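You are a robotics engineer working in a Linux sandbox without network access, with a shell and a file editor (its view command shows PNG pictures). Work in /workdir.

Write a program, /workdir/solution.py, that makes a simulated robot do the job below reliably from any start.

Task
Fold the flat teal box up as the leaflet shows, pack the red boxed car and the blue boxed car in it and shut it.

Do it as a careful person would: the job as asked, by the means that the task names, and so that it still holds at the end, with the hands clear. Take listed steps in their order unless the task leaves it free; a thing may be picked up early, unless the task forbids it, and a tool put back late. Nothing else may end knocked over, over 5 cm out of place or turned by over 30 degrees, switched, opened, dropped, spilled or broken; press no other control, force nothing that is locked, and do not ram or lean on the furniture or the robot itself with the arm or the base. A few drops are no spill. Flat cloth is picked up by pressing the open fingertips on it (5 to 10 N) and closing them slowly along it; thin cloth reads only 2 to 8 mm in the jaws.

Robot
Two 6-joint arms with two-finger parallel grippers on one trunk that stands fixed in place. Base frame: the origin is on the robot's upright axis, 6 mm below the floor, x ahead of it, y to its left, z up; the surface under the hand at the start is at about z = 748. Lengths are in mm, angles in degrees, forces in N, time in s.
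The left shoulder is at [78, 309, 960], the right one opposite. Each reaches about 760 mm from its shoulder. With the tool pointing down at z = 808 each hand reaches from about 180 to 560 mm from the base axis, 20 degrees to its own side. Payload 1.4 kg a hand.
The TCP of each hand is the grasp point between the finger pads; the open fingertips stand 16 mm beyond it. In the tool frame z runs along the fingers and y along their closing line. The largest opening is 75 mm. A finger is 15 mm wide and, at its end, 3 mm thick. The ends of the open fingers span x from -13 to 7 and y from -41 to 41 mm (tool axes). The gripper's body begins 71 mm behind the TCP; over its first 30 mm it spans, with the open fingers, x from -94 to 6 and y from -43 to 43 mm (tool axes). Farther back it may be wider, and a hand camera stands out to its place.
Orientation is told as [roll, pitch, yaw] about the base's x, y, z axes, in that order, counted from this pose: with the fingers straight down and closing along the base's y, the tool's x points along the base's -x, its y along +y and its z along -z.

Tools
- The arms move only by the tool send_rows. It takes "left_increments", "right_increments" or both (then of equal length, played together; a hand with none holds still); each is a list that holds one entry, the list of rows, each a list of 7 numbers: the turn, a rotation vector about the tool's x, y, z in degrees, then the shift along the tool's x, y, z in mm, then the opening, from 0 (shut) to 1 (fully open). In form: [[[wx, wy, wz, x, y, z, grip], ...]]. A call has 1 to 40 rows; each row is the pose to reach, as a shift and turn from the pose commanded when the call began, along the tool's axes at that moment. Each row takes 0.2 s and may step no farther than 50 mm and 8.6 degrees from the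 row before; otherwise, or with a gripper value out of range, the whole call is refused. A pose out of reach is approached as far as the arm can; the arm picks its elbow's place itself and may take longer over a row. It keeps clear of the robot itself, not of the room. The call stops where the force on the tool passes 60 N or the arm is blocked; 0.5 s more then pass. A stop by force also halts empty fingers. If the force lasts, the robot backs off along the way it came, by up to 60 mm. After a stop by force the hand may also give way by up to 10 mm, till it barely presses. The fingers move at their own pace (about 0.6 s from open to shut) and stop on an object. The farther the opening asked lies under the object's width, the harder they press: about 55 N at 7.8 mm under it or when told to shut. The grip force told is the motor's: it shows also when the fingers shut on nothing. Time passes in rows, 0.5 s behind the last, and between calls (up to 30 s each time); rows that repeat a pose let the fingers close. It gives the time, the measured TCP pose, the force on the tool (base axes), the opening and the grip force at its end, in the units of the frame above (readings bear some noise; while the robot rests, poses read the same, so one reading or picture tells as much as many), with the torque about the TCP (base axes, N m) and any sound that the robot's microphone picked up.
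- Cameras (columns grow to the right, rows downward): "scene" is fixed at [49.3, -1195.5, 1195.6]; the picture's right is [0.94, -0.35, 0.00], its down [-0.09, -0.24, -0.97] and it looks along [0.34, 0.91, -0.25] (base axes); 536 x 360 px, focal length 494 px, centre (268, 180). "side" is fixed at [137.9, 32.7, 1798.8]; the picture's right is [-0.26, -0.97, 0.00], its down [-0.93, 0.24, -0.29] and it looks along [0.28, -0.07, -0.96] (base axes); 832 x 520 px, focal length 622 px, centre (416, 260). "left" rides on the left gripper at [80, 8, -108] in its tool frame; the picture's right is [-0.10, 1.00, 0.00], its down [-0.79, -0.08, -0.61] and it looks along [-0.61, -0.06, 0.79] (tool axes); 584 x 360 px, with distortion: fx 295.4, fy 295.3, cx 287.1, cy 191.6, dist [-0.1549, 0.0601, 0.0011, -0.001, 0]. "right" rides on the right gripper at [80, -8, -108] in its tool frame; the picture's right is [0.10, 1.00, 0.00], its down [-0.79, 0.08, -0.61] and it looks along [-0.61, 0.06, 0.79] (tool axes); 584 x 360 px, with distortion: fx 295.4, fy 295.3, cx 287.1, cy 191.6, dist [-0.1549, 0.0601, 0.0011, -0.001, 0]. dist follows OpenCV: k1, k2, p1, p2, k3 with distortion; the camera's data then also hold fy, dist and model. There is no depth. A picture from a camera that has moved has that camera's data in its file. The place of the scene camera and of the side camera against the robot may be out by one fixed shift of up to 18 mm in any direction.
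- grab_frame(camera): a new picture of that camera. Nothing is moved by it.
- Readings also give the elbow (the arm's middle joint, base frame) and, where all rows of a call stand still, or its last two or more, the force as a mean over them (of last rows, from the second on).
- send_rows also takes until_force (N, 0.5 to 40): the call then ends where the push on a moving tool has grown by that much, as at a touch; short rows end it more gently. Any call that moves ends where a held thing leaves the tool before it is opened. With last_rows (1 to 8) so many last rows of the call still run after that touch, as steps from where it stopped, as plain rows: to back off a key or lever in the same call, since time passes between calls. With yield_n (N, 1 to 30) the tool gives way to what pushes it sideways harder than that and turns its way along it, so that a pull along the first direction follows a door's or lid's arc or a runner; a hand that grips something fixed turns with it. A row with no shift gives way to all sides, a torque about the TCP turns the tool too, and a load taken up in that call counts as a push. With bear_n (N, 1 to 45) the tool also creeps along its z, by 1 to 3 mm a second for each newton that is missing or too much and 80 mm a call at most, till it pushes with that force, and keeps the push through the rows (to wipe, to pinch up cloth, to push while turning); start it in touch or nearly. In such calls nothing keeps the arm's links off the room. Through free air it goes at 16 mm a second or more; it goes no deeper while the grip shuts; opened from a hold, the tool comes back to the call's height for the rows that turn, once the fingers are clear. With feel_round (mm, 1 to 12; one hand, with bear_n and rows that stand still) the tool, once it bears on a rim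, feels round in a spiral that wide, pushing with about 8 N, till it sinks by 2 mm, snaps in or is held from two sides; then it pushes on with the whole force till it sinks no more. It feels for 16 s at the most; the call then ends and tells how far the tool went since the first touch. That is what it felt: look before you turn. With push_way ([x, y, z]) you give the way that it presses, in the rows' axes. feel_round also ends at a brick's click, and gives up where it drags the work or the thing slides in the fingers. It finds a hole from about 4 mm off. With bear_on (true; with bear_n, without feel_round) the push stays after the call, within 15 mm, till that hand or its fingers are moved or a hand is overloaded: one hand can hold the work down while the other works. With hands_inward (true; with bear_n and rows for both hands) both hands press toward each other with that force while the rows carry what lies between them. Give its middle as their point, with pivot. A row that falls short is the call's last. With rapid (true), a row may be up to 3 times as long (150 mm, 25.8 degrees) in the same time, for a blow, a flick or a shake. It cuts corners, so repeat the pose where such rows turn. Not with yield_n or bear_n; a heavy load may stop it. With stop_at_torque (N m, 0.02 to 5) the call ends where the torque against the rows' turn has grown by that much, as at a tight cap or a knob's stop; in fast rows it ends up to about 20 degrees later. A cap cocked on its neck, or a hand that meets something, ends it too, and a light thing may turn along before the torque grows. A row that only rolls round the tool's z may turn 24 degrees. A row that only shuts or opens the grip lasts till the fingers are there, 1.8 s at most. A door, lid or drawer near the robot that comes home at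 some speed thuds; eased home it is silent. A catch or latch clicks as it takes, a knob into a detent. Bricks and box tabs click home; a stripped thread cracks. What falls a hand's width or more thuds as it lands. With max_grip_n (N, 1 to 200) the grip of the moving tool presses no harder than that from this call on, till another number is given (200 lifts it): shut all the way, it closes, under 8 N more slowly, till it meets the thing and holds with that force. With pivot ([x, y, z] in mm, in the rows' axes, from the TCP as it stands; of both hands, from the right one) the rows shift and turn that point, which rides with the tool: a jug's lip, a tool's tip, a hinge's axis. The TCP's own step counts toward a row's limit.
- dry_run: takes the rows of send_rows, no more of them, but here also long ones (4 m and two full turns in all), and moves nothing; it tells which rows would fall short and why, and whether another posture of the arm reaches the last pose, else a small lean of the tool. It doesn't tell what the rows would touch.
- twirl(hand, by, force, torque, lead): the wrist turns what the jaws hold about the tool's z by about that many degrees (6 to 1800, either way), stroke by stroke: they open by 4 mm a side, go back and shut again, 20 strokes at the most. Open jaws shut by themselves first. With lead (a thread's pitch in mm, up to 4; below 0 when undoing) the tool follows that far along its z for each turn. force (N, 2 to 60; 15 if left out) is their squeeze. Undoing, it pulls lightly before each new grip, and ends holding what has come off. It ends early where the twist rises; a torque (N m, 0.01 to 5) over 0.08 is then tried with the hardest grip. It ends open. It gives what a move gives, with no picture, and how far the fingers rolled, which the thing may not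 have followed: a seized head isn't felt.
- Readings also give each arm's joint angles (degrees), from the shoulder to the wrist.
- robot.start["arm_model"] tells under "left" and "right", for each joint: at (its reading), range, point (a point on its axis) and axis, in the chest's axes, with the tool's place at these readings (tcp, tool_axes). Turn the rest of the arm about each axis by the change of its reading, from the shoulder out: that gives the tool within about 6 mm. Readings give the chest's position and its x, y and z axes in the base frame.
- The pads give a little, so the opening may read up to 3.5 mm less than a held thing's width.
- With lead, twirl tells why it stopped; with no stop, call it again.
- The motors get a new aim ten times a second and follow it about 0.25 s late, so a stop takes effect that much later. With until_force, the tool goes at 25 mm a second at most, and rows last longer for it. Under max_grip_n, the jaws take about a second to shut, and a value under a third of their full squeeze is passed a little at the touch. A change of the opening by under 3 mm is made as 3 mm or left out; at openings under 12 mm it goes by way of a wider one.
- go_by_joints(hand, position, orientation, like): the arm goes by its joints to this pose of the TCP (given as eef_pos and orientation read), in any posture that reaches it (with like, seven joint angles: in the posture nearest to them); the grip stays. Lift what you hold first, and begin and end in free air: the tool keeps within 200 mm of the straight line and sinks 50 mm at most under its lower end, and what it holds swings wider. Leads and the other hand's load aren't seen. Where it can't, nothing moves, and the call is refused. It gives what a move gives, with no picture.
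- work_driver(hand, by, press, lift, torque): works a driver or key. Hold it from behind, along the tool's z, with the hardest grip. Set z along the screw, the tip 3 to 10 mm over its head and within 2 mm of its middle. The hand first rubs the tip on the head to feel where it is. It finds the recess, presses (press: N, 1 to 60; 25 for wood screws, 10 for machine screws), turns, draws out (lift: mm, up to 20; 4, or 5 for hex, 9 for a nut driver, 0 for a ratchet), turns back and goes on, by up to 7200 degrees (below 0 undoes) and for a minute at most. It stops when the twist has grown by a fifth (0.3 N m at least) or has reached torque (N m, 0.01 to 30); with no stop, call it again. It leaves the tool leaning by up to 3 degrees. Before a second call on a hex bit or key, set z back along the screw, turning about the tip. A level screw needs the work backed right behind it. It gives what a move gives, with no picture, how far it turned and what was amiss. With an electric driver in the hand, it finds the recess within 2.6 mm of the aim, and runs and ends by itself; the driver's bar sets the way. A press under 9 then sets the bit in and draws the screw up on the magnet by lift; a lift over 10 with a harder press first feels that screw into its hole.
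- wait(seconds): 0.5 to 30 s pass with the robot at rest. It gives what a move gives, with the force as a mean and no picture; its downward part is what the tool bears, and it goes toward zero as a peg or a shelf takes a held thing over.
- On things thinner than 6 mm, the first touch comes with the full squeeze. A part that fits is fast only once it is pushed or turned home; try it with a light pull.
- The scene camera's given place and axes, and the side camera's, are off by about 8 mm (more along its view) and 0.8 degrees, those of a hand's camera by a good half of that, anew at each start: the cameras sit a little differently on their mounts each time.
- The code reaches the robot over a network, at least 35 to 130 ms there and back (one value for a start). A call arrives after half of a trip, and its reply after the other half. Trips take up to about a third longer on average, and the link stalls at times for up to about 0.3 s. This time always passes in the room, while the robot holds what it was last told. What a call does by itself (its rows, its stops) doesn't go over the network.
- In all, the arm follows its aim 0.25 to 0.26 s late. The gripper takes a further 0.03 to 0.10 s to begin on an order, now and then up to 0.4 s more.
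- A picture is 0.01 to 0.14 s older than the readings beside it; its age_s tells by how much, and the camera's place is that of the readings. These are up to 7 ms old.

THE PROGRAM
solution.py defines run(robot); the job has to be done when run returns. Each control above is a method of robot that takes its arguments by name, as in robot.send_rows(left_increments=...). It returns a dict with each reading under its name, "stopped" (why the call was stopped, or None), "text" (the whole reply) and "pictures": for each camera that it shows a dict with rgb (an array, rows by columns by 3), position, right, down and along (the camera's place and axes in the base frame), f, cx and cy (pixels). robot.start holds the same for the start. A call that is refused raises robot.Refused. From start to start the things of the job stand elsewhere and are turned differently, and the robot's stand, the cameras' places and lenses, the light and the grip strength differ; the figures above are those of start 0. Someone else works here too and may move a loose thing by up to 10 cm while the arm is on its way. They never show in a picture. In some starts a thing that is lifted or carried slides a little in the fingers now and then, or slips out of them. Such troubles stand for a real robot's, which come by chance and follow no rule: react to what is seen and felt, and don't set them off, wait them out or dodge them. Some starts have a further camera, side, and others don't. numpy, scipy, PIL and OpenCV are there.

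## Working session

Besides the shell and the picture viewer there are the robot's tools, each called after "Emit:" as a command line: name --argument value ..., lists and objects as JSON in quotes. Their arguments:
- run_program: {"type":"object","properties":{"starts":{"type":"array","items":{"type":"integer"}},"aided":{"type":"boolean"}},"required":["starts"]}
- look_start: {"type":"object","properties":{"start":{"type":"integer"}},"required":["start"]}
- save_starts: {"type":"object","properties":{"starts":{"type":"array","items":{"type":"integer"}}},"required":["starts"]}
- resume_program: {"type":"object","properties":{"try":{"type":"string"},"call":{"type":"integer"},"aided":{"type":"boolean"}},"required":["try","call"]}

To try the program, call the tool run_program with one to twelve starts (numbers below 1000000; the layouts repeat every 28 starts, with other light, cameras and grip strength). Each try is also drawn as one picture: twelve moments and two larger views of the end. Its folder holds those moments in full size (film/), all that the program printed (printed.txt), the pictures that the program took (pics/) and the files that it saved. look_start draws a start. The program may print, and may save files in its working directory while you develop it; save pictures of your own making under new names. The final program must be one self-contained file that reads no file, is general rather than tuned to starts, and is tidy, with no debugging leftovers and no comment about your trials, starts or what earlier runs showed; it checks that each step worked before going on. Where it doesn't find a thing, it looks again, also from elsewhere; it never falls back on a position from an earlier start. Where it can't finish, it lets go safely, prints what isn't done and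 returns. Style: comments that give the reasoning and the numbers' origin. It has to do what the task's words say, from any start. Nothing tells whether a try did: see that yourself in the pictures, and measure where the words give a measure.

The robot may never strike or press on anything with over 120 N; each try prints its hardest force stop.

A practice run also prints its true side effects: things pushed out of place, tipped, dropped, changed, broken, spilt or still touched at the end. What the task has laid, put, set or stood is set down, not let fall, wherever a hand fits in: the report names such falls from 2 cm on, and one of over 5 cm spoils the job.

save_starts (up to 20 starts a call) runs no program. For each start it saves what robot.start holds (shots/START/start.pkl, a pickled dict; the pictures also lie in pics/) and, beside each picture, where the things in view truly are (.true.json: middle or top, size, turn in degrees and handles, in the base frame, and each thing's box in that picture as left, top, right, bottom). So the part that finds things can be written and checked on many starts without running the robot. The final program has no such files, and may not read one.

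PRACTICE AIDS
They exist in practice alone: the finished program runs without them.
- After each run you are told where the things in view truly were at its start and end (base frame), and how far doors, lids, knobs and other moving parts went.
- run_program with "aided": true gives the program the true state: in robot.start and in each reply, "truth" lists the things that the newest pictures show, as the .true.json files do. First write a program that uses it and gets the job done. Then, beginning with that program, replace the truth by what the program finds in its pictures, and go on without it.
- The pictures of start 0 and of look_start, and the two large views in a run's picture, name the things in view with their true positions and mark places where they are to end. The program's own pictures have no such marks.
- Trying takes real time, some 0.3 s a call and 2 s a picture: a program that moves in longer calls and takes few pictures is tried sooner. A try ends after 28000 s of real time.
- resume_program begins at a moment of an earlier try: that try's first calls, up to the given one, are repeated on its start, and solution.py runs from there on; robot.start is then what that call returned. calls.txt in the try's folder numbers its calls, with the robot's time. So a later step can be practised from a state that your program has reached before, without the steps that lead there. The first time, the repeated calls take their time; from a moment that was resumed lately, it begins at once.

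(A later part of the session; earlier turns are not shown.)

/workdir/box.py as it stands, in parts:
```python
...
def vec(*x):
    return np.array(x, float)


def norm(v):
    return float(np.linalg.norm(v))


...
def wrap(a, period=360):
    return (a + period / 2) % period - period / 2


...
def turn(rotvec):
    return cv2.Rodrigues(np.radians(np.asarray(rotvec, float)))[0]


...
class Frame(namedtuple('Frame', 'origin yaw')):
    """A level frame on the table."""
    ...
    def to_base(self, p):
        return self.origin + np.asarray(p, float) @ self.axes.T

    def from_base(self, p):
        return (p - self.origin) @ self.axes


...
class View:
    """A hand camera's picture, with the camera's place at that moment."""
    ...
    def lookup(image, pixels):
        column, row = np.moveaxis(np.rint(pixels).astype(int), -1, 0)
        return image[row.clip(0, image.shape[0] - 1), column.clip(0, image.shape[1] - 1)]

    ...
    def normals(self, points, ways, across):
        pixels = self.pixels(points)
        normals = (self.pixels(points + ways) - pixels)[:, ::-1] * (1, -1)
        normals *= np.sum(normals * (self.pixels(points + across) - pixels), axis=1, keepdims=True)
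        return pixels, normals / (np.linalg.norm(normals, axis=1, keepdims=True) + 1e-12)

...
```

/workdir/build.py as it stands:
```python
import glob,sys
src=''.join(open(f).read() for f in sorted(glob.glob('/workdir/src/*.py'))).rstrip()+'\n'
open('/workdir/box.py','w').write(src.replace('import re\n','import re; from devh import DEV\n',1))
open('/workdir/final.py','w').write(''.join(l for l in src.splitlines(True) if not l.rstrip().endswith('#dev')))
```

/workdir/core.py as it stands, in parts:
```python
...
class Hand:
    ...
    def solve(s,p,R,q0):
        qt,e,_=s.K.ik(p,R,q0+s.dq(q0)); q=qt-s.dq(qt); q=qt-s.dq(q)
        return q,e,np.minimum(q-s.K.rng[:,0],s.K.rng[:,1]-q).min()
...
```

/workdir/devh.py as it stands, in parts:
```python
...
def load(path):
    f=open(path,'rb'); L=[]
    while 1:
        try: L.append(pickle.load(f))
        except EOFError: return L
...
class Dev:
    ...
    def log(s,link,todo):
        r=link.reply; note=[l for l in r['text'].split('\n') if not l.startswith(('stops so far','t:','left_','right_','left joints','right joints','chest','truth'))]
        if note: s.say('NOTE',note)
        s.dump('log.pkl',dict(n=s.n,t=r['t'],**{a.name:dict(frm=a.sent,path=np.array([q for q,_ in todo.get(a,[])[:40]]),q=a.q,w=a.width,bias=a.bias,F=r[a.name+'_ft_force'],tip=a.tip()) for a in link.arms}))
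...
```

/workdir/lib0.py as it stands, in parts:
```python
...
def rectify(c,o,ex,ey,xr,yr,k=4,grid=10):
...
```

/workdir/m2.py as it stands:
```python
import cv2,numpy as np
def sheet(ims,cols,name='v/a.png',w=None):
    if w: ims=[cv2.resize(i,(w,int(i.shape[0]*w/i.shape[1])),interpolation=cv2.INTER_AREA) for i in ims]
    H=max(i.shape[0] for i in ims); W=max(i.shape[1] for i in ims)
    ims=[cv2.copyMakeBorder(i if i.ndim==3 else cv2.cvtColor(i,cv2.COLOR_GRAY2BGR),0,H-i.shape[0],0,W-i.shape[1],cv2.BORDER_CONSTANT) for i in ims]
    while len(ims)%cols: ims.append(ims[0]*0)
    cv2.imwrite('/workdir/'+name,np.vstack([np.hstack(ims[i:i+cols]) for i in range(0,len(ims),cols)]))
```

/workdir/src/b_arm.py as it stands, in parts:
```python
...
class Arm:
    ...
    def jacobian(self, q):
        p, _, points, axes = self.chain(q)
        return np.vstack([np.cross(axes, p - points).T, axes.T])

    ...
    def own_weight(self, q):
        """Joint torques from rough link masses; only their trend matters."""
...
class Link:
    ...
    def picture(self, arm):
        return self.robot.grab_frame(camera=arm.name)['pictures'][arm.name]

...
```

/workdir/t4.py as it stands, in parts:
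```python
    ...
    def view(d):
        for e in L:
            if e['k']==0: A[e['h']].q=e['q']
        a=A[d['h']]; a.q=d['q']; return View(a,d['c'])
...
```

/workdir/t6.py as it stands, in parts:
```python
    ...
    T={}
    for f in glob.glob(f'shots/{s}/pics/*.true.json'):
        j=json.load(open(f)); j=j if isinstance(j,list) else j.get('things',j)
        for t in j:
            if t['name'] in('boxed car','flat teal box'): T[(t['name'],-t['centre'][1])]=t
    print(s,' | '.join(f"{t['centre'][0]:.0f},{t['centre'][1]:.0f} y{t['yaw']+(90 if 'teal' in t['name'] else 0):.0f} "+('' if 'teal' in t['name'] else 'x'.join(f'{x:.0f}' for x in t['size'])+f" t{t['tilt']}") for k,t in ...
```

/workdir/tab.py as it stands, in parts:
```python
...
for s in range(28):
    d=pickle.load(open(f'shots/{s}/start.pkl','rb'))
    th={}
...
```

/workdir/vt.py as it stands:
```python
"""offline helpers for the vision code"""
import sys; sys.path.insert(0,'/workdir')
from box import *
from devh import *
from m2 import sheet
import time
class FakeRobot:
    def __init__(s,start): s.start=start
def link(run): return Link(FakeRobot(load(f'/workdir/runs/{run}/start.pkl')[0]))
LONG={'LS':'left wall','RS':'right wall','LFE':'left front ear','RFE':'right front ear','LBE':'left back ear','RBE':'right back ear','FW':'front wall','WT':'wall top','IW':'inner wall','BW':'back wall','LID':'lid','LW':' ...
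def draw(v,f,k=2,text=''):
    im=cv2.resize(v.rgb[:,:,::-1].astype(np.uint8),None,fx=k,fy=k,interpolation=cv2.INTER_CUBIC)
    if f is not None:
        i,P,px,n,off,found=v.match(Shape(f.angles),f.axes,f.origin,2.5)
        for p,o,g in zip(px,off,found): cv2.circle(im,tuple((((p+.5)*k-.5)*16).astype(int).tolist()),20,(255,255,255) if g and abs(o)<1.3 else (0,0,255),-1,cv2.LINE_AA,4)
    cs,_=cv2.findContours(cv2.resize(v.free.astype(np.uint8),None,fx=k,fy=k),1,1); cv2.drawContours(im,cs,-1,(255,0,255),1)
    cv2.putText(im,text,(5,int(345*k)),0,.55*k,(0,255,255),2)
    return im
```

View /workdir/v/a.png

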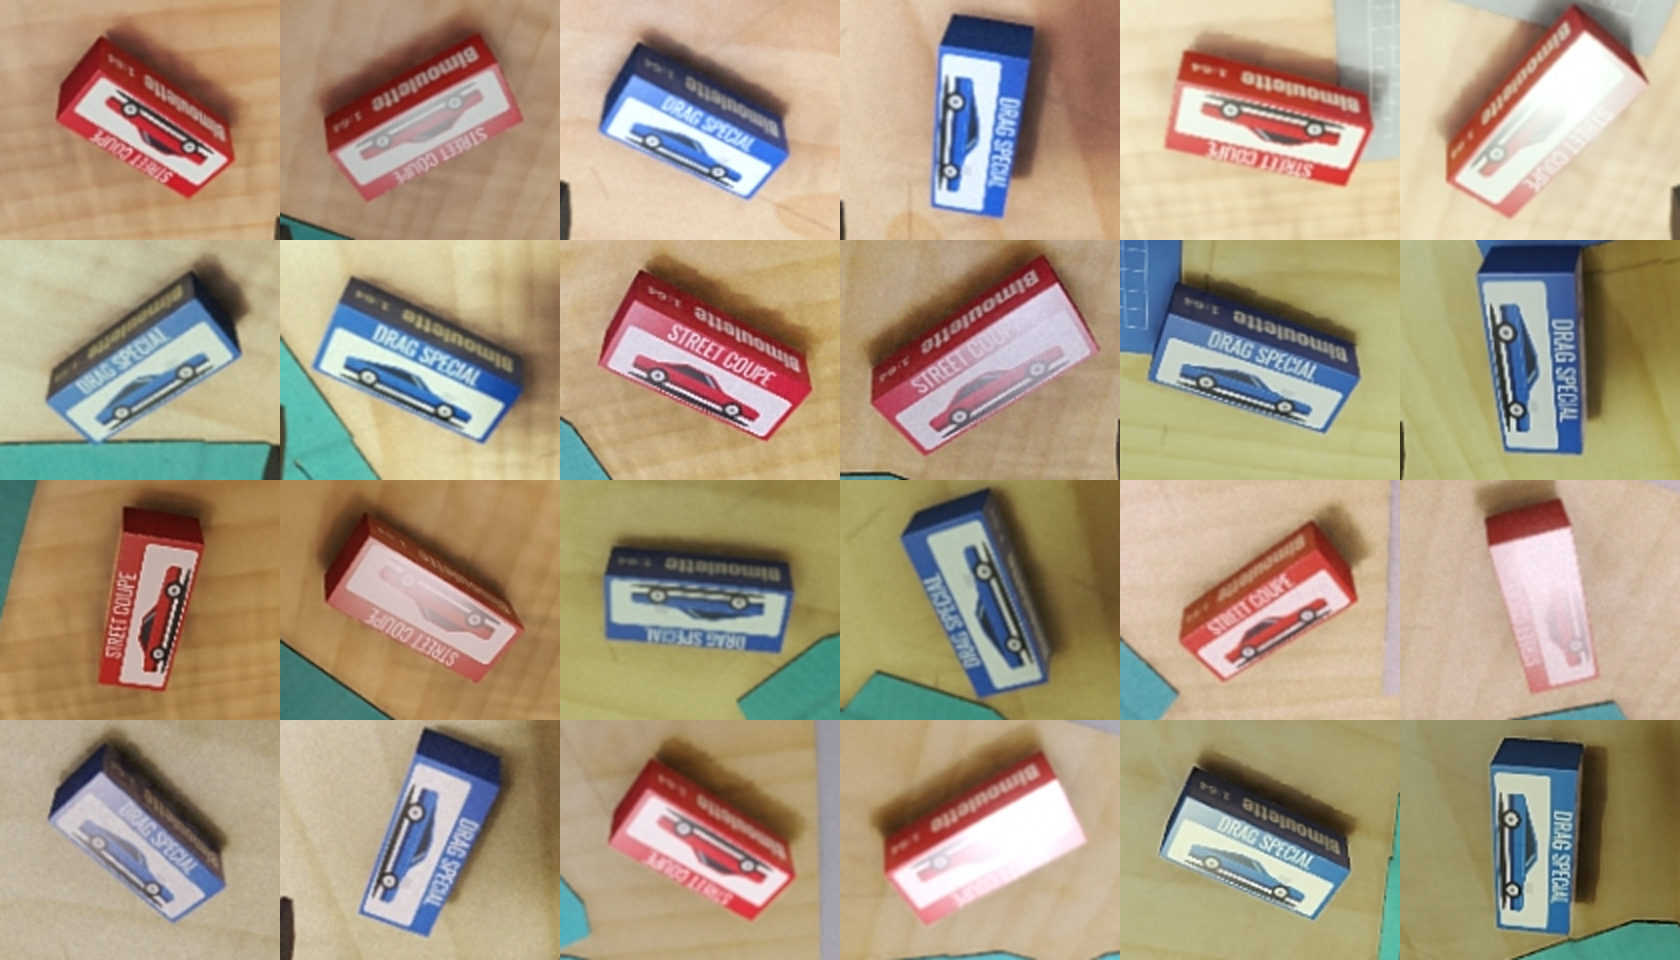

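```bash
cd /workdir && cat > src/f_cars.py <<'E'

# ---------------------------------------------------------- seeing the cars

Car = namedtuple('Car', 'place yaw length score')
CAR_LENGTH, CAR_HEIGHT = 86, 28             # middle of the sizes; the width is 0.42 of the length
# Points round a carton, in lengths, with their outward normals.
CAR_RIM = np.array([(a, s * 0.21, 0, s) for s in (-1, 1) for a in np.linspace(-0.44, 0.44, 8)]
                   + [(s * 0.5, a, s, 0) for s in (-1, 1) for a in np.linspace(-0.16, 0.16, 5)])


def car_colour(view, colour):
    """High on the carton, also under glare; low on the wood and its shadows."""
    r, g, b = np.moveaxis(cv2.GaussianBlur(view.rgb, (0, 0), 0.7), 2, 0)
    tint = np.minimum(r - g, r - g - 1.2 * (g - b)) if colour == 'red' else b - np.maximum(g, r - 40)
    return tint / (r + g + b + 300)


def car_scores(view, tint, places, yaw, length, margin):
    """How well a carton's outline shows at each of the places."""
    axes = turn(Z * yaw)[:, :2]
    rim, out = places[:, None] + length * CAR_RIM[:, :2] @ axes.T, CAR_RIM[:, 2:] @ axes.T
    # The outline runs along the foot of the sides in view and the top of the others.
    rim[..., 2] += CAR_HEIGHT * (np.sum((view.eye - rim) * out, axis=2) < 0)

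    def sample(points):
        pixels = view.pixels(points)
        return map_coordinates(tint, np.moveaxis(pixels, -1, 0)[::-1], order=1), view.lookup(view.free, pixels)

    (inside, _), (outside, free) = sample(rim - margin * out), sample(rim + margin * out)
    outline = np.tanh((inside - outside) / 0.08) * np.clip(0.5 + inside / 0.05, 0, 1) * free
    # The top has a white panel between coloured ends.
    top = places[:, None] + Z * CAR_HEIGHT
    ends, panel = (sample(top + np.outer((-a, a), length * axes[:, 0]))[0] for a in (0.46, 0.37))
    return 0.8 * outline.mean(1) + 0.2 * np.tanh((ends - panel) / 0.08).mean(1) * free.mean(1)


def find_car(view, colour, near, reach):
    """The likeliest carton of that colour within `reach` of `near`, at its height."""
    def grid(centre, half, step):
        steps = np.arange(-half, half + 0.1, step)
        return centre + np.array([(x, y, 0) for x in steps for y in steps])

    tint, places = car_colour(view, colour), grid(near, reach, 5)
    coloured = cv2.dilate(tint, np.ones((15, 15))) * view.free > 0.04
    places = places[view.lookup(coloured, view.pixels(places + Z * CAR_HEIGHT / 2))]
    yaws = np.arange(0, 180, 10)
    scores = np.array([car_scores(view, tint, places, yaw, CAR_LENGTH, 3.5) for yaw in yaws])
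    best = Car(near, 0, CAR_LENGTH, 0)
    for _ in range(4 if len(places) else 0):
        k, at = np.unravel_index(scores.argmax(), scores.shape)
        fine = grid(places[at], 6, 1.5)
        for yaw in yaws[k] + np.arange(-7.5, 8, 2.5):
            for length in CAR_LENGTH + vec(-7, -3.5, 0, 3.5, 7):
                found = car_scores(view, tint, fine, yaw, length, 1.8)
                if found.max() > best.score:
                    best = Car(fine[found.argmax()], yaw, length, found.max())
        scores[:, np.linalg.norm(places - places[at], axis=1) < 12] = -1
    return best

E
cat > t7.py <<'E'
from vt import *
import pickle,json,glob
ims=[]
for s in (27,14,11,12,13,3):
    l=link(f'053_start{s}'); L=load(f'runs/053_start{s}/looks.pkl'); A={a.name:a for a in l.arms}; F,E=pickle.load(open(f'runs/053_start{s}/cal.pkl','rb'))
    for a,e in zip(l.arms,E): a.errors=e
    st=l.reply['truth']; cars=sorted([t for t in st if t['name']=='boxed car'],key=lambda t:-t['centre'][1]); b=L[0]['box']; TF=Frame(vec(b[0],b[1],b[2]-1.5),b[3])
    for col,c in zip(('red','blue'),cars):
      out=[]
      for d in L:
        for e in L:
            if e['k']==0: A[e['h']].q=e['q']
        a=A[d['h']]; a.q=d['q']; v=View(a,d['c']); own=(a.sign>0)==(col=='red')
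        if not own and d['k']>1 or d['k'] in(4,5): continue
        t=time.time(); f=find_car(v,col,vec(400,0,F.origin[2]),450); e=TF.to_base(F.from_base(f.place))-c['centre']
        out.append(f"{d['h'][0]}{d['k']} {f.score:.2f} "+(f"({e[0]:.0f},{e[1]:.0f},{wrap(f.yaw-F.yaw+TF.yaw-c['yaw'],180):.0f}°,{f.length-c['size'][0]:.0f})" if norm(e[:2])<20 else f'X{f.place[:2].round()}'))
      print(s,col,' | '.join(out),f'{time.time()-t:.2f}')
E
python build.py && python t7.py
```

```text
27 red l0 0.79 (3,2,-0°,4) | l1 0.83 (4,0,-0°,4) | l2 0.00 X[400.   0.] | l3 0.76 (4,2,-0°,0) | l6 0.86 (1,3,-0°,4) | l7 0.73 (-1,2,-0°,4) | r0 0.43 (-1,-2,-3°,0) | r1 0.19 X[254. -92.] 0.12
27 blue l0 0.22 (0,2,-1°,-3) | l1 0.23 X[ 194. -346.] | r0 0.55 (4,-1,1°,4) | r1 0.16 X[238. 431.] | r2 0.06 X[275. 398.] | r3 0.41 (4,-4,1°,4) | r6 0.65 (3,-2,1°,4) | r7 0.79 (2,1,-1°,4) 0.10
14 red l0 0.64 (2,2,-2°,3) | l1 0.16 X[485. 296.] | l2 0.00 X[400.   0.] | l3 0.53 (4,3,-2°,3) | l6 0.81 (1,3,1°,3) | l7 0.54 (-1,1,1°,-0) | r0 0.37 (-1,2,1°,-4) | r1 0.13 X[192. 442.] 0.11
14 blue l0 0.28 (-2,1,2°,-0) | l1 0.32 (-1,-2,-1°,-0) | r0 0.37 (-1,-4,12°,3) | r1 0.42 (-1,1,2°,-0) | r2 0.33 (4,-1,-1°,-11) | r3 0.31 (6,-1,2°,-11) | r6 0.28 (2,-0,-3°,3) | r7 0.44 (10,11,-3°,3) 0.10
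11 red l0 0.43 (1,-2,-1°,-2) | l1 0.90 (2,-0,-1°,2) | l2 0.00 X[400.   0.] | l3 0.48 (1,1,1°,2) | l6 0.88 (0,2,1°,2) | l7 0.46 (-2,4,-6°,2) | r0 0.46 (-7,-5,1°,-12) | r1 0.10 X[526. 223.] 0.12
11 blue l0 0.24 X[ 418. -278.] | l1 0.30 X[ 305. -317.] | r0 0.31 (5,-1,2°,2) | r1 0.46 (7,-0,5°,2) | r2 0.00 X[400.   0.] | r3 0.38 X[ 502. -274.] | r6 0.58 (0,-4,2°,2) | r7 0.56 (2,-2,-0°,-2) 0.11
12 red l0 0.61 (1,0,-0°,-0) | l1 0.70 (3,-1,-0°,3) | l2 0.42 (1,0,2°,-0) | l3 0.51 (3,0,-0°,-0) | l6 0.78 (3,2,-0°,-0) | l7 0.64 (1,0,-0°,-0) | r0 0.32 (3,2,2°,-0) | r1 0.20 X[466. 152.] 0.12
12 blue l0 0.22 (0,17,9°,-4) | l1 0.30 X[ 203. -383.] | r0 0.52 (-1,-2,-1°,-0) | r1 0.12 X[242. 394.] | r2 0.09 X[262. 442.] | r3 0.29 (-1,2,-1°,-4) | r6 0.39 (-0,-1,7°,-0) | r7 0.54 (-1,-1,-1°,-0) 0.10
13 red l0 0.56 (3,0,-1°,0) | l1 0.19 X[374. 199.] | l2 0.13 X[144. -25.] | l3 0.60 (3,0,-1°,0) | l6 0.73 (2,2,-1°,0) | l7 0.23 (-6,-0,-11°,4) | r0 0.40 (2,-5,1°,0) | r1 0.18 X[125. 263.] 0.12
13 blue l0 0.17 (18,3,56°,11) | l1 0.23 X[ 166. -370.] | r0 0.41 (2,-3,1°,0) | r1 0.13 X[260. 402.] | r2 0.03 X[311. 394.] | r3 0.28 X[ 364. -240.] | r6 0.38 (-1,-2,1°,0) | r7 0.71 (-2,-2,-2°,0) 0.10
3 red l0 0.77 (2,1,1°,3) | l1 0.11 X[ 292. -439.] | l2 0.00 X[400.   0.] | l3 0.55 (2,3,-1°,3) | l6 0.84 (2,1,1°,3) | l7 0.59 (1,-0,-1°,3) | r0 0.50 (-2,-7,-1°,-0) | r1 0.20 X[164. 424.] 0.11
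3 blue l0 0.21 X[ 398. -328.] | l1 0.29 X[ 197. -346.] | r0 0.35 (6,-3,-1°,-0) | r1 0.21 X[ 338. -115.] | r2 0.52 (-0,-1,2°,3) | r3 0.00 X[400.   0.] | r6 0.34 X[ 399. -332.] | r7 0.58 (3,0,2°,-0) 0.09
```

```bash
cd /workdir && cat > t8.py <<'E'
from vt import *
import pickle
ims=[]
for s,k in ((3,6),(14,7),(11,3)):
    l=link(f'053_start{s}'); L=load(f'runs/053_start{s}/looks.pkl'); a=l.arms[1]
    d=[d for d in L if d['h']=='right' and d['k']==k][0]; a.q=d['q']; v=View(a,d['c'])
    ims+=[d['c']['rgb'][:260,:,::-1],(car_colour(v,'blue')*600+128).clip(0,255).astype(np.uint8)[:260]]
sheet(ims,2,w=800)
E
python t8.py
```

```text
(no output)
```

View /workdir/v/a.png

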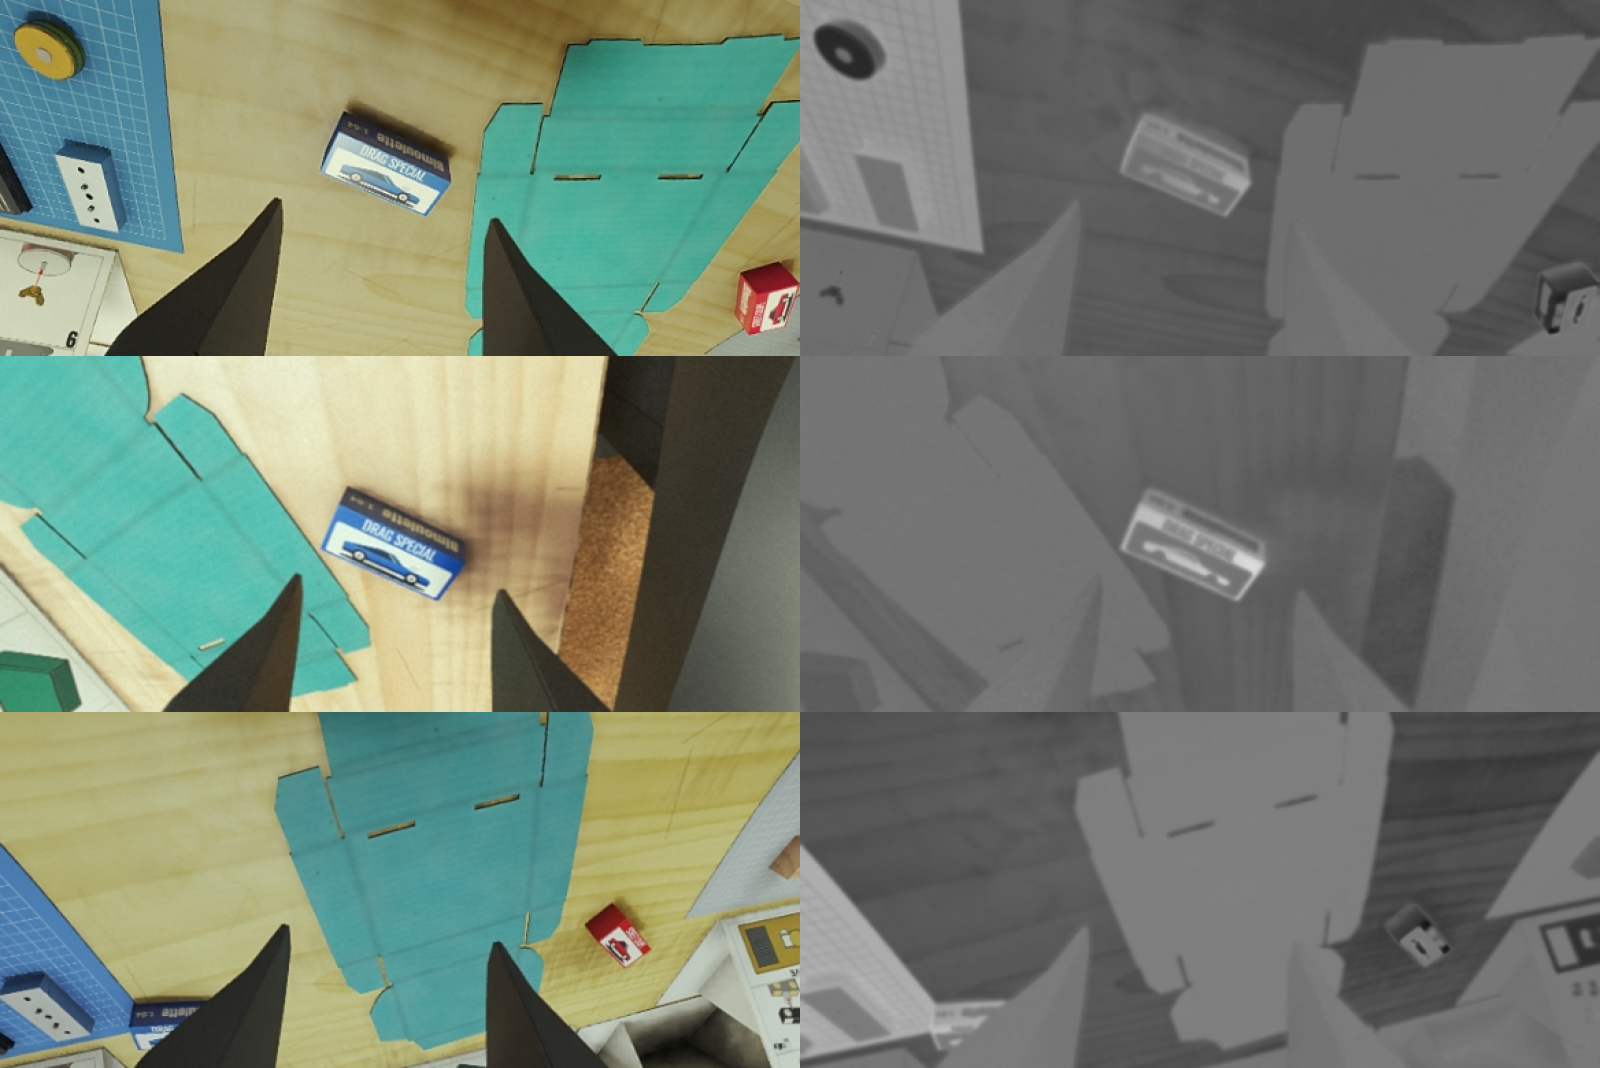

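```bash
cd /workdir && cat > src/f_cars.py <<'E'

# ---------------------------------------------------------- seeing the cars

Car = namedtuple('Car', 'place yaw length score')
CAR_LENGTH, CAR_HEIGHT = 86, 28             # middle of the sizes; the width is 0.42 of the length
# Points along the four sides of a carton, in lengths, with their outward normals.
CAR_RIM = np.array([(a, s * 0.21, 0, s) for s in (-1, 1) for a in np.linspace(-0.43, 0.43, 6)]
                   + [(s * 0.5, a, s, 0) for s in (-1, 1) for a in np.linspace(-0.16, 0.16, 6)])


def car_tint(view, colour):
    """High on the carton, also under glare; low on the wood and its shadows."""
    r, g, b = np.moveaxis(cv2.GaussianBlur(view.rgb, (0, 0), 0.7), 2, 0)
    if colour == 'red':
        return (r - g - 1.2 * np.maximum(g - b, 0)) / (r + g + 150)
    return (b - np.maximum(g, r - 40)) / (b + g + 40)


def car_scores(tints, places, yaw, length, margin):
    """How well a carton shows at each of the places, from 0 to 1."""
    axes = turn(Z * yaw)[:, :2]
    rim, out = places[:, None] + length * CAR_RIM[:, :2] @ axes.T, CAR_RIM[:, 2:] @ axes.T
    top = places[:, None] + Z * CAR_HEIGHT + np.outer((-.46, .46, -.37, .37), length * axes[:, 0])
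    total = weight = 0
    for view, tint in tints.items():
        # The outline runs along the foot of the sides in view and the top of the others.
        outline = rim + Z * CAR_HEIGHT * (np.sum((view.eye - rim) * out, axis=2, keepdims=True) < 0)
        pixels = view.pixels(np.hstack([outline - margin * out, outline + 1.5 * margin * out, top]))
        inside, outside, ends, panel = np.split(
            map_coordinates(tint, np.moveaxis(pixels, -1, 0)[::-1], order=1), [24, 48, 50], axis=1)
        free = view.lookup(view.free, pixels)
        sides = (np.tanh((inside - outside) / 0.1) * free[:, :24]).reshape(-1, 4, 6).mean(2)
        # The top has a white panel between coloured ends.
        printed = (np.tanh((ends - panel) / 0.1) * free[:, 50:]).mean(1)
        total = total + np.c_[sides, printed]
        weight = weight + np.c_[free[:, :24].reshape(-1, 4, 6).mean(2), free[:, 50:].mean(1)]
    marks = np.sort(total / np.maximum(weight, 1), axis=1)
    return marks @ vec(.3, .25, .2, .15, .1)         # the weak marks tell a carton from a mat's corner


def find_car(views, colour, near, reach):
    """The likeliest carton of that colour within `reach` of `near`, at its height."""
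    def grid(centre, half, step):
        steps = np.arange(-half, half + 0.1, step)
        return centre + np.array([(x, y, 0) for x in steps for y in steps])

    tints, places = {view: car_tint(view, colour) for view in views}, grid(near, reach, 5)
    places = places[np.any([view.lookup(cv2.dilate(tint, np.ones((15, 15))) * view.free > 0.1,
                                        view.pixels(places + Z * CAR_HEIGHT / 2))
                            for view, tint in tints.items()], axis=0)]
    best = Car(near, 0, CAR_LENGTH, 0)
    if len(places) == 0:
        return best
    yaws = np.arange(0, 180, 10)
    scores = np.array([car_scores(tints, places, yaw, CAR_LENGTH, 3.5) for yaw in yaws])
    for _ in range(3):
        k, at = np.unravel_index(scores.argmax(), scores.shape)
        fine = grid(places[at], 6, 1.5)
        for yaw in yaws[k] + np.arange(-7.5, 8, 2.5):
            for length in CAR_LENGTH + vec(-7, -3.5, 0, 3.5, 7):
                found = car_scores(tints, fine, yaw, length, 1.5)
                if found.max() > best.score:
                    best = Car(fine[found.argmax()], yaw, length, found.max())
        scores[:, np.linalg.norm(places - places[at], axis=1) < 12] = -1
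    return best

E
cat > t7.py <<'E'
from vt import *
import pickle,json,glob
ims=[]
for s in (27,14,11,12,13,3):
    l=link(f'053_start{s}'); L=load(f'runs/053_start{s}/looks.pkl'); A={a.name:a for a in l.arms}; F,E=pickle.load(open(f'runs/053_start{s}/cal.pkl','rb'))
    for a,e in zip(l.arms,E): a.errors=e
    st=l.reply['truth']; cars=sorted([t for t in st if t['name']=='boxed car'],key=lambda t:-t['centre'][1]); b=L[0]['box']; TF=Frame(vec(b[0],b[1],b[2]-1.5),b[3])
    VV={}
    for d in L:
        for e in L:
            if e['k']==0: A[e['h']].q=e['q']
        a=A[d['h']]; a.q=d['q']; VV[d['h'][0]+str(d['k'])]=View(a,d['c'])
    for col,c,h in zip(('red','blue'),cars,'lr'):
      out=[]
      for ks in ([x+k for x in 'lr' for k in '0123'],[h+'0'],[h+'6'],[h+'7'],[h+'6',h+'7']):
        t=time.time(); vs=[VV[k] for k in ks]; f=find_car(vs,col,vec(400,180 if h=='l' else -180,F.origin[2]),280); e=TF.to_base(F.from_base(f.place))-c['centre']; t=time.time()-t
        old=[v.free.copy() for v in vs]
        for v in vs:
            m=v.free.astype(np.uint8); cv2.circle(m,v.pixels(f.place+14*Z).astype(int).tolist(),int(50*295/norm(f.place-v.eye)),0,-1); v.free=m>0
        g=find_car(vs,col,vec(400,180 if h=='l' else -180,F.origin[2]),280)
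        for v,o in zip(vs,old): v.free=o
        out.append(f"{len(ks)} {f.score:.2f}/{g.score:.2f} "+(f"({e[0]:.0f},{e[1]:.0f},{wrap(f.yaw-F.yaw+TF.yaw-c['yaw'],180):.0f}°,{f.length-c['size'][0]:.0f})" if norm(e[:2])<20 else f'X{f.place[:2].round()}')+(f' {t:.1f}s' if len(ks)>2 else ''))
      print(s,col,' | '.join(out))
E
python build.py && python t7.py
```

```text
27 red 8 0.59/0.10 (1,3,-0°,4) 0.6s | 1 0.83/0.09 (3,2,-0°,4) | 1 0.88/0.12 (1,3,-0°,4) | 1 0.76/0.09 (-1,2,-0°,4) | 2 0.75/0.13 (1,2,-0°,0)
27 blue 8 0.51/0.32 (3,-2,-1°,4) 1.0s | 1 0.79/0.31 (4,-1,1°,4) | 1 0.83/0.30 (3,-2,1°,4) | 1 0.91/0.05 (2,1,-1°,4) | 2 0.78/0.30 (2,-1,1°,4)
14 red 8 0.51/0.13 (3,2,-2°,3) 0.6s | 1 0.64/0.10 (1,2,-4°,3) | 1 0.82/0.10 (1,3,-2°,3) | 1 0.39/0.09 (-9,4,13°,-0) | 2 0.63/0.11 (-0,2,-4°,3)
14 blue 8 0.58/0.13 (-1,-1,2°,3) 0.6s | 1 0.67/0.12 (-1,-0,2°,3) | 1 0.40/0.14 (6,5,-13°,3) | 1 0.84/0.11 (1,-0,-1°,3) | 2 0.44/0.14 (6,5,-13°,3)
11 red 8 0.65/0.13 (0,0,1°,2) 0.7s | 1 0.41/0.09 (-1,-3,-1°,-5) | 1 0.92/0.19 (-1,2,1°,2) | 1 0.41/0.11 (-5,3,11°,2) | 2 0.49/0.16 (-2,4,-6°,2)
11 blue 8 0.51/0.24 (3,0,5°,2) 2.1s | 1 0.57/0.34 (5,1,5°,2) | 1 0.78/0.37 (1,-4,2°,2) | 1 0.69/0.35 (2,-2,-0°,-2) | 2 0.71/0.35 (1,-3,2°,2)
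12 red 8 0.64/0.09 (1,0,-0°,-0) 0.6s | 1 0.66/0.09 (1,0,-0°,-0) | 1 0.79/0.09 (3,2,-0°,-0) | 1 0.66/0.10 (1,1,-0°,-0) | 2 0.71/0.08 (1,2,-0°,-0)
12 blue 8 0.52/0.29 (-1,-1,-1°,-0) 1.3s | 1 0.71/0.36 (-1,-1,7°,3) | 1 0.87/0.35 (-1,-3,-1°,3) | 1 0.86/0.08 (-1,-1,-1°,-0) | 2 0.86/0.35 (-1,-1,-1°,-0)
13 red 8 0.53/0.16 (3,-0,-1°,4) 0.6s | 1 0.63/0.08 (3,0,-1°,0) | 1 0.79/0.09 (2,2,-1°,0) | 1 0.21/0.11 X[384. 190.] | 2 0.61/0.11 (2,2,-1°,0)
13 blue 8 0.43/0.22 (-1,-2,-2°,0) 1.5s | 1 0.64/0.32 (1,-2,1°,0) | 1 0.66/0.30 (-1,-0,1°,0) | 1 0.85/0.15 (-2,-2,-2°,0) | 2 0.74/0.30 (-2,-2,1°,0)
3 red 8 0.61/0.11 (2,1,1°,3) 0.6s | 1 0.81/0.09 (2,1,1°,3) | 1 0.88/0.10 (2,1,-1°,3) | 1 0.61/0.10 (-0,-0,-1°,3) | 2 0.70/0.07 (0,1,-1°,3)
3 blue 8 0.62/0.26 (1,-3,2°,3) 1.7s | 1 0.76/0.25 (3,-3,2°,3) | 1 0.31/0.30 X[ 431. -355.] | 1 0.88/0.07 (3,0,2°,3) | 2 0.72/0.31 (3,-1,2°,3)
```

```bash
cd /workdir && sed -i 's/cv2.dilate(tint, np.ones((15, 15))) \* view.free > 0.1,/cv2.dilate(tint, np.ones((35, 35))) * view.free > 0.07,/' src/f_cars.py && python build.py && python t7.py
```

```text
27 red 8 0.59/0.10 (1,3,-0°,4) 1.4s | 1 0.83/0.14 (3,2,-0°,4) | 1 0.88/0.12 (1,3,-0°,4) | 1 0.76/0.21 (-1,2,-0°,4) | 2 0.75/0.15 (1,2,-0°,0)
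27 blue 8 0.51/0.32 (3,-2,-1°,4) 1.8s | 1 0.79/0.31 (4,-1,1°,4) | 1 0.83/0.33 (3,-2,1°,4) | 1 0.91/0.09 (2,1,-1°,4) | 2 0.78/0.33 (2,-1,1°,4)
14 red 8 0.51/0.17 (3,2,-2°,3) 1.1s | 1 0.64/0.12 (1,2,-4°,3) | 1 0.82/0.10 (1,3,-2°,3) | 1 0.39/0.10 (-9,4,13°,-0) | 2 0.63/0.11 (-0,2,-4°,3)
14 blue 8 0.58/0.15 (-1,-1,2°,3) 1.3s | 1 0.67/0.13 (-1,-0,2°,3) | 1 0.40/0.22 (6,5,-13°,3) | 1 0.84/0.12 (1,-0,-1°,3) | 2 0.44/0.22 (6,5,-13°,3)
11 red 8 0.65/0.17 (0,0,1°,2) 1.2s | 1 0.41/0.19 (-1,-3,-1°,-5) | 1 0.92/0.19 (-1,2,1°,2) | 1 0.80/0.25 (1,0,-1°,2) | 2 0.49/0.18 (-2,4,-6°,2)
11 blue 8 0.51/0.24 (3,0,5°,2) 2.7s | 1 0.57/0.34 (5,1,5°,2) | 1 0.78/0.37 (1,-4,2°,2) | 1 0.69/0.35 (2,-2,-0°,-2) | 2 0.71/0.35 (1,-3,2°,2)
12 red 8 0.64/0.12 (1,0,-0°,-0) 0.8s | 1 0.66/0.13 (1,0,-0°,-0) | 1 0.79/0.09 (3,2,-0°,-0) | 1 0.67/0.11 (1,0,-0°,-0) | 2 0.71/0.09 (1,2,-0°,-0)
12 blue 8 0.52/0.29 (-1,-1,-1°,-0) 1.8s | 1 0.71/0.36 (-1,-1,7°,3) | 1 0.87/0.35 (-1,-3,-1°,3) | 1 0.86/0.10 (-1,-1,-1°,-0) | 2 0.86/0.35 (-1,-1,-1°,-0)
13 red 8 0.53/0.14 (3,-0,-1°,4) 1.7s | 1 0.63/0.12 (3,0,-1°,0) | 1 0.79/0.12 (2,2,-1°,0) | 1 0.48/0.12 (1,-0,-1°,0) | 2 0.61/0.12 (2,2,-1°,0)
13 blue 8 0.43/0.22 (-1,-2,-2°,0) 1.9s | 1 0.64/0.32 (1,-2,1°,0) | 1 0.66/0.30 (-1,-0,1°,0) | 1 0.85/0.20 (-2,-2,-2°,0) | 2 0.74/0.30 (-2,-2,1°,0)
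3 red 8 0.61/0.19 (2,1,1°,3) 1.2s | 1 0.81/0.19 (2,1,1°,3) | 1 0.88/0.16 (2,1,-1°,3) | 1 0.62/0.20 (0,-1,-1°,3) | 2 0.70/0.15 (0,1,-1°,3)
3 blue 8 0.62/0.26 (1,-3,2°,3) 2.2s | 1 0.76/0.31 (3,-3,2°,3) | 1 0.77/0.33 (4,-1,2°,3) | 1 0.88/0.09 (3,0,2°,3) | 2 0.72/0.33 (3,-1,2°,3)
```

```bash
cd /workdir && cat > t9.py <<'E'
from vt import *
import json,glob,pickle
N={}
for s in range(28):
    T={}
    for f in glob.glob(f'shots/{s}/pics/*.true.json'):
        j=json.load(open(f)); j=j if isinstance(j,list) else j.get('things',j)
        for t in j:
            if 'centre' in t and not t['name'].startswith(('flat teal','boxed car')): T[(t['name'],*t['centre'])]=t
    N[s]=list(T.values())
print([ (t['name'],t['centre'],t.get('size'),t.get('yaw')) for t in N[11]][:12])
ims=[]
for s in range(28):
    d=pickle.load(open(f'shots/{s}/start.pkl','rb'))
    import lib0
    b=[t for t in d['truth'] if t['name']=='flat teal box'] if 'truth' in d else None
    k='side' if 'side' in d['pictures'] else 'scene'; c=d['pictures'][k]
    if c['along'][2]<-.6:
        im=lib0.rectify(c,(0,0,740),(0,-1,0),(-1,0,0),(-520,520),(-760,-100),k=.45,grid=0); cv2.putText(im,str(s),(5,20),0,.7,(0,0,255),2)
        for x in range(200,701,100):
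            for y in range(-400,401,100): cv2.circle(im,(int((520-y)*.45),int((760-x)*.45)),2,(255,0,255),-1)
        ims.append(im)
print(len(ims)); sheet(ims[:16],4)
E
python t9.py
```

```text
[('block battery', [282.0, 507.0, 755.0], [26.0, 48.0, 18.0], -85.0), ('battery cover', [289.0, 428.0, 757.0], [36.0, 57.0, 21.0], -85.0), ('square mast', [425.0, 480.0, 824.0], [11.0, 11.0, 146.0], -85.0), ('knurled top nut', [266.0, 581.0, 756.0], [25.0, 25.0, 18.0], -175.0), ('carburetor', [409.0, -405.0, 758.0], [29.0, 45.0, 24.0], -85.0), ('white lamp pod', [254.0, 670.0, 757.0], [58.0, 29.0, 21.0], -85.0), ('crank pulley', [406.0, -325.0, 753.0], [29.0, 29.0, 14.0], -85.0), ('start tree base', [405.0, 649.0, 764.0], [129.0, 74.0, 35.0], -85.0), ('finned valve cover', [518.0, -395.0, 754.0], [26.0, 96.0, 16.0], -85.0), ('intake manifold', [516.0, -315.0, 757.0], [34.0, 72.0, 22.0], -85.0), ('start tree leaflet', [603.0, 666.0, 878.0], [420.0, 193.0, 265.0], -85.0)]
28
```

View /workdir/v/a.png

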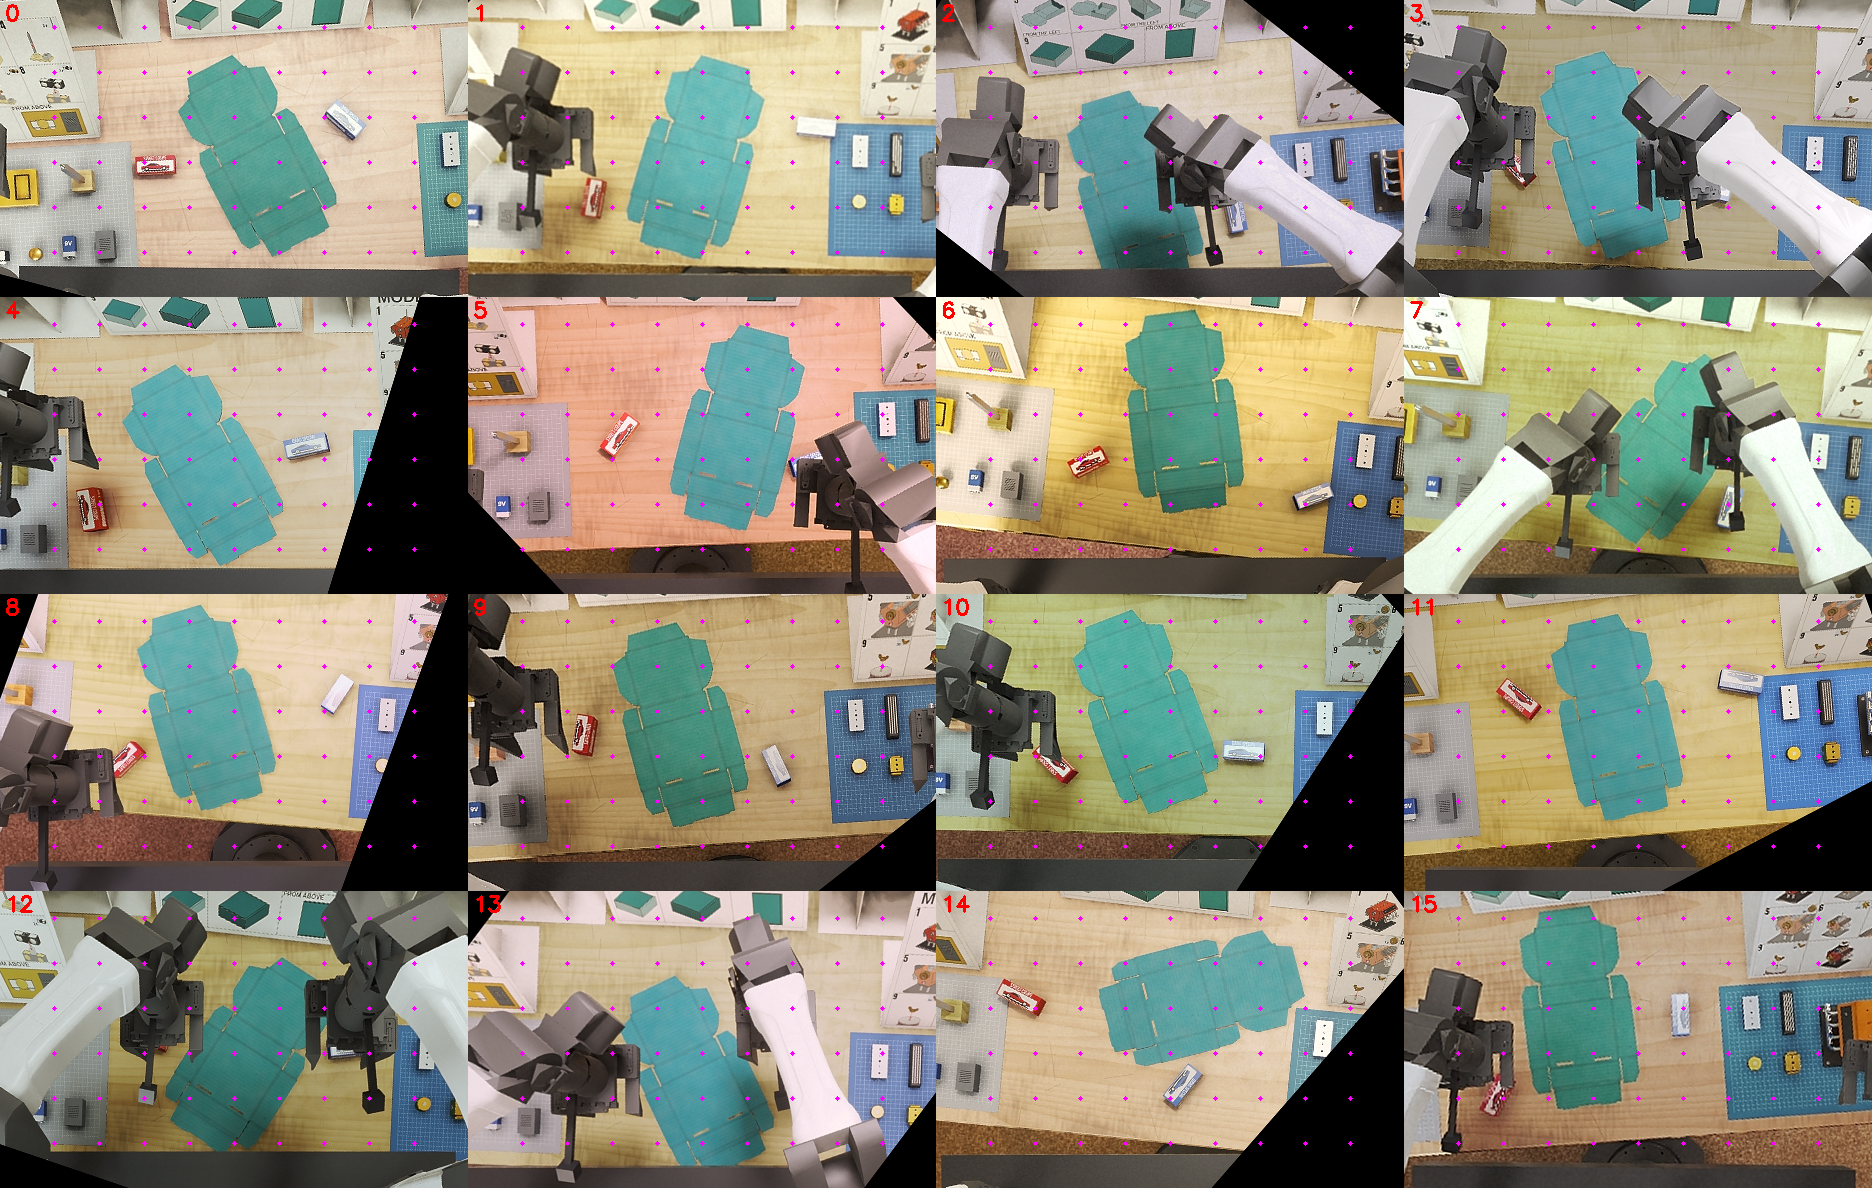

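```bash
cd /workdir && cat > t10.py <<'E'
from vt import *
np.set_printoptions(precision=2)
for s in (27,14,11,12):
    l=link(f'053_start{s}'); L=load(f'runs/053_start{s}/log.pkl')
    for a in l.arms:
        D=[d[a.name] for d in L if len(d[a.name]['path'])]
        e=np.array([d['path'][-1]-d['q'] for d in D]); mv=np.array([d['path'][-1]-d['frm'] for d in D]); g=np.array([a.own_weight(d['q'])-a.mid_load for d in D])
        C=[];Rs=[]
        for j in range(6):
            X=np.c_[np.ones(len(D)),np.clip(mv[:,j]/1,-1,1),g[:,j]]; c=np.linalg.solve(X.T@X+np.diag([0,0,.01]),X.T@e[:,j]); C.append(c); Rs.append(e[:,j]-X@c)
        C=np.array(C); Rs=np.array(Rs).T
        tip=lambda E:np.sqrt(np.mean([(a.jacobian(d['q'])[:3]@np.radians(x))**2 for d,x in zip(D,E)],0))
        print(s,a.name[0],'bias',C[:,0],'fric',C[:,1],'g',C[1:5,2],'res',Rs.std(0),tip(e-e.mean(0)),tip(Rs))
print(np.c_[mv,e])
E
python t10.py
```

```text
27 l bias [ 0.07  0.1   0.27 -0.3   0.02  0.16] fric [0.1  0.23 0.24 0.28 0.19 0.2 ] g [ 0.05 -0.13  0.09  0.64] res [0.16 0.19 0.32 0.23 0.1  0.3 ] [0.7  1.31 1.46] [0.83 0.93 1.14]
27 r bias [-0.06 -0.19 -0.29  0.28 -0.   -0.11] fric [ 0.13  0.36  0.12 -0.05  0.15  0.18] g [-0.04  0.21 -0.63 -0.81] res [0.08 0.15 0.15 0.13 0.11 0.12] [0.38 0.77 1.53] [0.68 0.53 0.4 ]
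14 l bias [0.07 0.17 0.3  0.02 0.11 0.03] fric [0.05 0.31 0.25 0.26 0.27 0.13] g [-0.04 -0.66  0.27 -0.6 ] res [0.15 0.18 0.21 0.2  0.11 0.13] [1.04 0.48 1.58] [1.17 0.88 0.55]
14 r bias [-0.06 -0.17 -1.45  0.24 -0.04 -0.08] fric [0.19 0.33 0.41 0.27 0.18 0.17] g [-0.04  1.4  -0.82 -0.17] res [0.13 0.2  0.2  0.35 0.1  0.09] [1.38 1.44 1.79] [1.1  0.93 1.06]
11 l bias [-0.01 -0.06 -0.3   0.39 -0.01 -0.  ] fric [0.13 0.32 0.33 0.36 0.23 0.26] g [ 0.05  0.36 -1.21  0.07] res [0.11 0.23 0.3  0.27 0.1  0.12] [1.55 0.73 1.58] [1.13 0.75 1.01]
11 r bias [-0.07  0.12 -1.74  0.04  0.   -0.1 ] fric [0.17 0.18 0.06 0.19 0.23 0.07] g [ 0.05  1.44  0.17 -0.79] res [0.14 0.19 0.28 0.26 0.1  0.17] [0.91 1.22 1.18] [0.64 0.91 0.86]
12 l bias [-0.05 -0.08 -0.23 -0.69 -0.06  0.03] fric [-0.01  0.28  0.17  0.32  0.3   0.23] g [-0.01  0.31  1.39  1.29] res [0.21 0.17 0.19 0.22 0.17 0.26] [0.84 1.27 2.12] [0.9  1.31 1.34]
12 r bias [-0.02  0.07 -0.45  0.17 -0.05  0.03] fric [ 0.19 -0.02  0.38  0.39  0.29  0.24] g [ 0.04  0.45 -0.4   0.46] res [0.15 0.22 0.31 0.26 0.11 0.23] [1.59 0.89 1.75] [1.12 0.82 1.69]
[[-18.29 -14.24  23.46 -23.57  -2.88 -37.86   0.04  -0.18   0.44  -0.52  -0.22   0.15]
 [  0.     0.     0.     0.     0.     0.     0.04  -0.18   0.44  -0.52  -0.22   0.15]
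 [ 22.28  13.92 -15.51   1.76  -0.68  -2.64   0.39  -0.35   0.22   0.37  -0.12   0.07]
 [ -1.73  17.34 -18.14   6.34  -4.06 -51.6   -0.12   0.2   -0.53   0.65  -0.22  -0.14]
 [  7.74  -8.84  18.5  -17.74   2.11 108.     0.14  -0.39  -0.01   0.02   0.35   0.07]
 [ 10.72   3.33  10.84  -9.12   5.14 -25.08   0.01   0.01   0.59  -0.55   0.25  -0.47]
 [-16.37  -8.71  17.   -20.13 -18.02 -52.45  -0.42   0.21   0.05  -0.53  -0.32  -0.28]
 [-23.42  -5.09 -11.03  29.95  18.19  37.63  -0.25   0.27  -0.73   0.3    0.18   0.32]
 [ -0.49   2.73   1.19  -3.09  -3.44 -65.22  -0.25   0.02   0.22  -0.14  -0.52  -0.64]
 [  1.27 -14.68  -2.86  12.03   0.77  51.37   0.14  -0.15  -0.62   0.61   0.26   0.34]]
```

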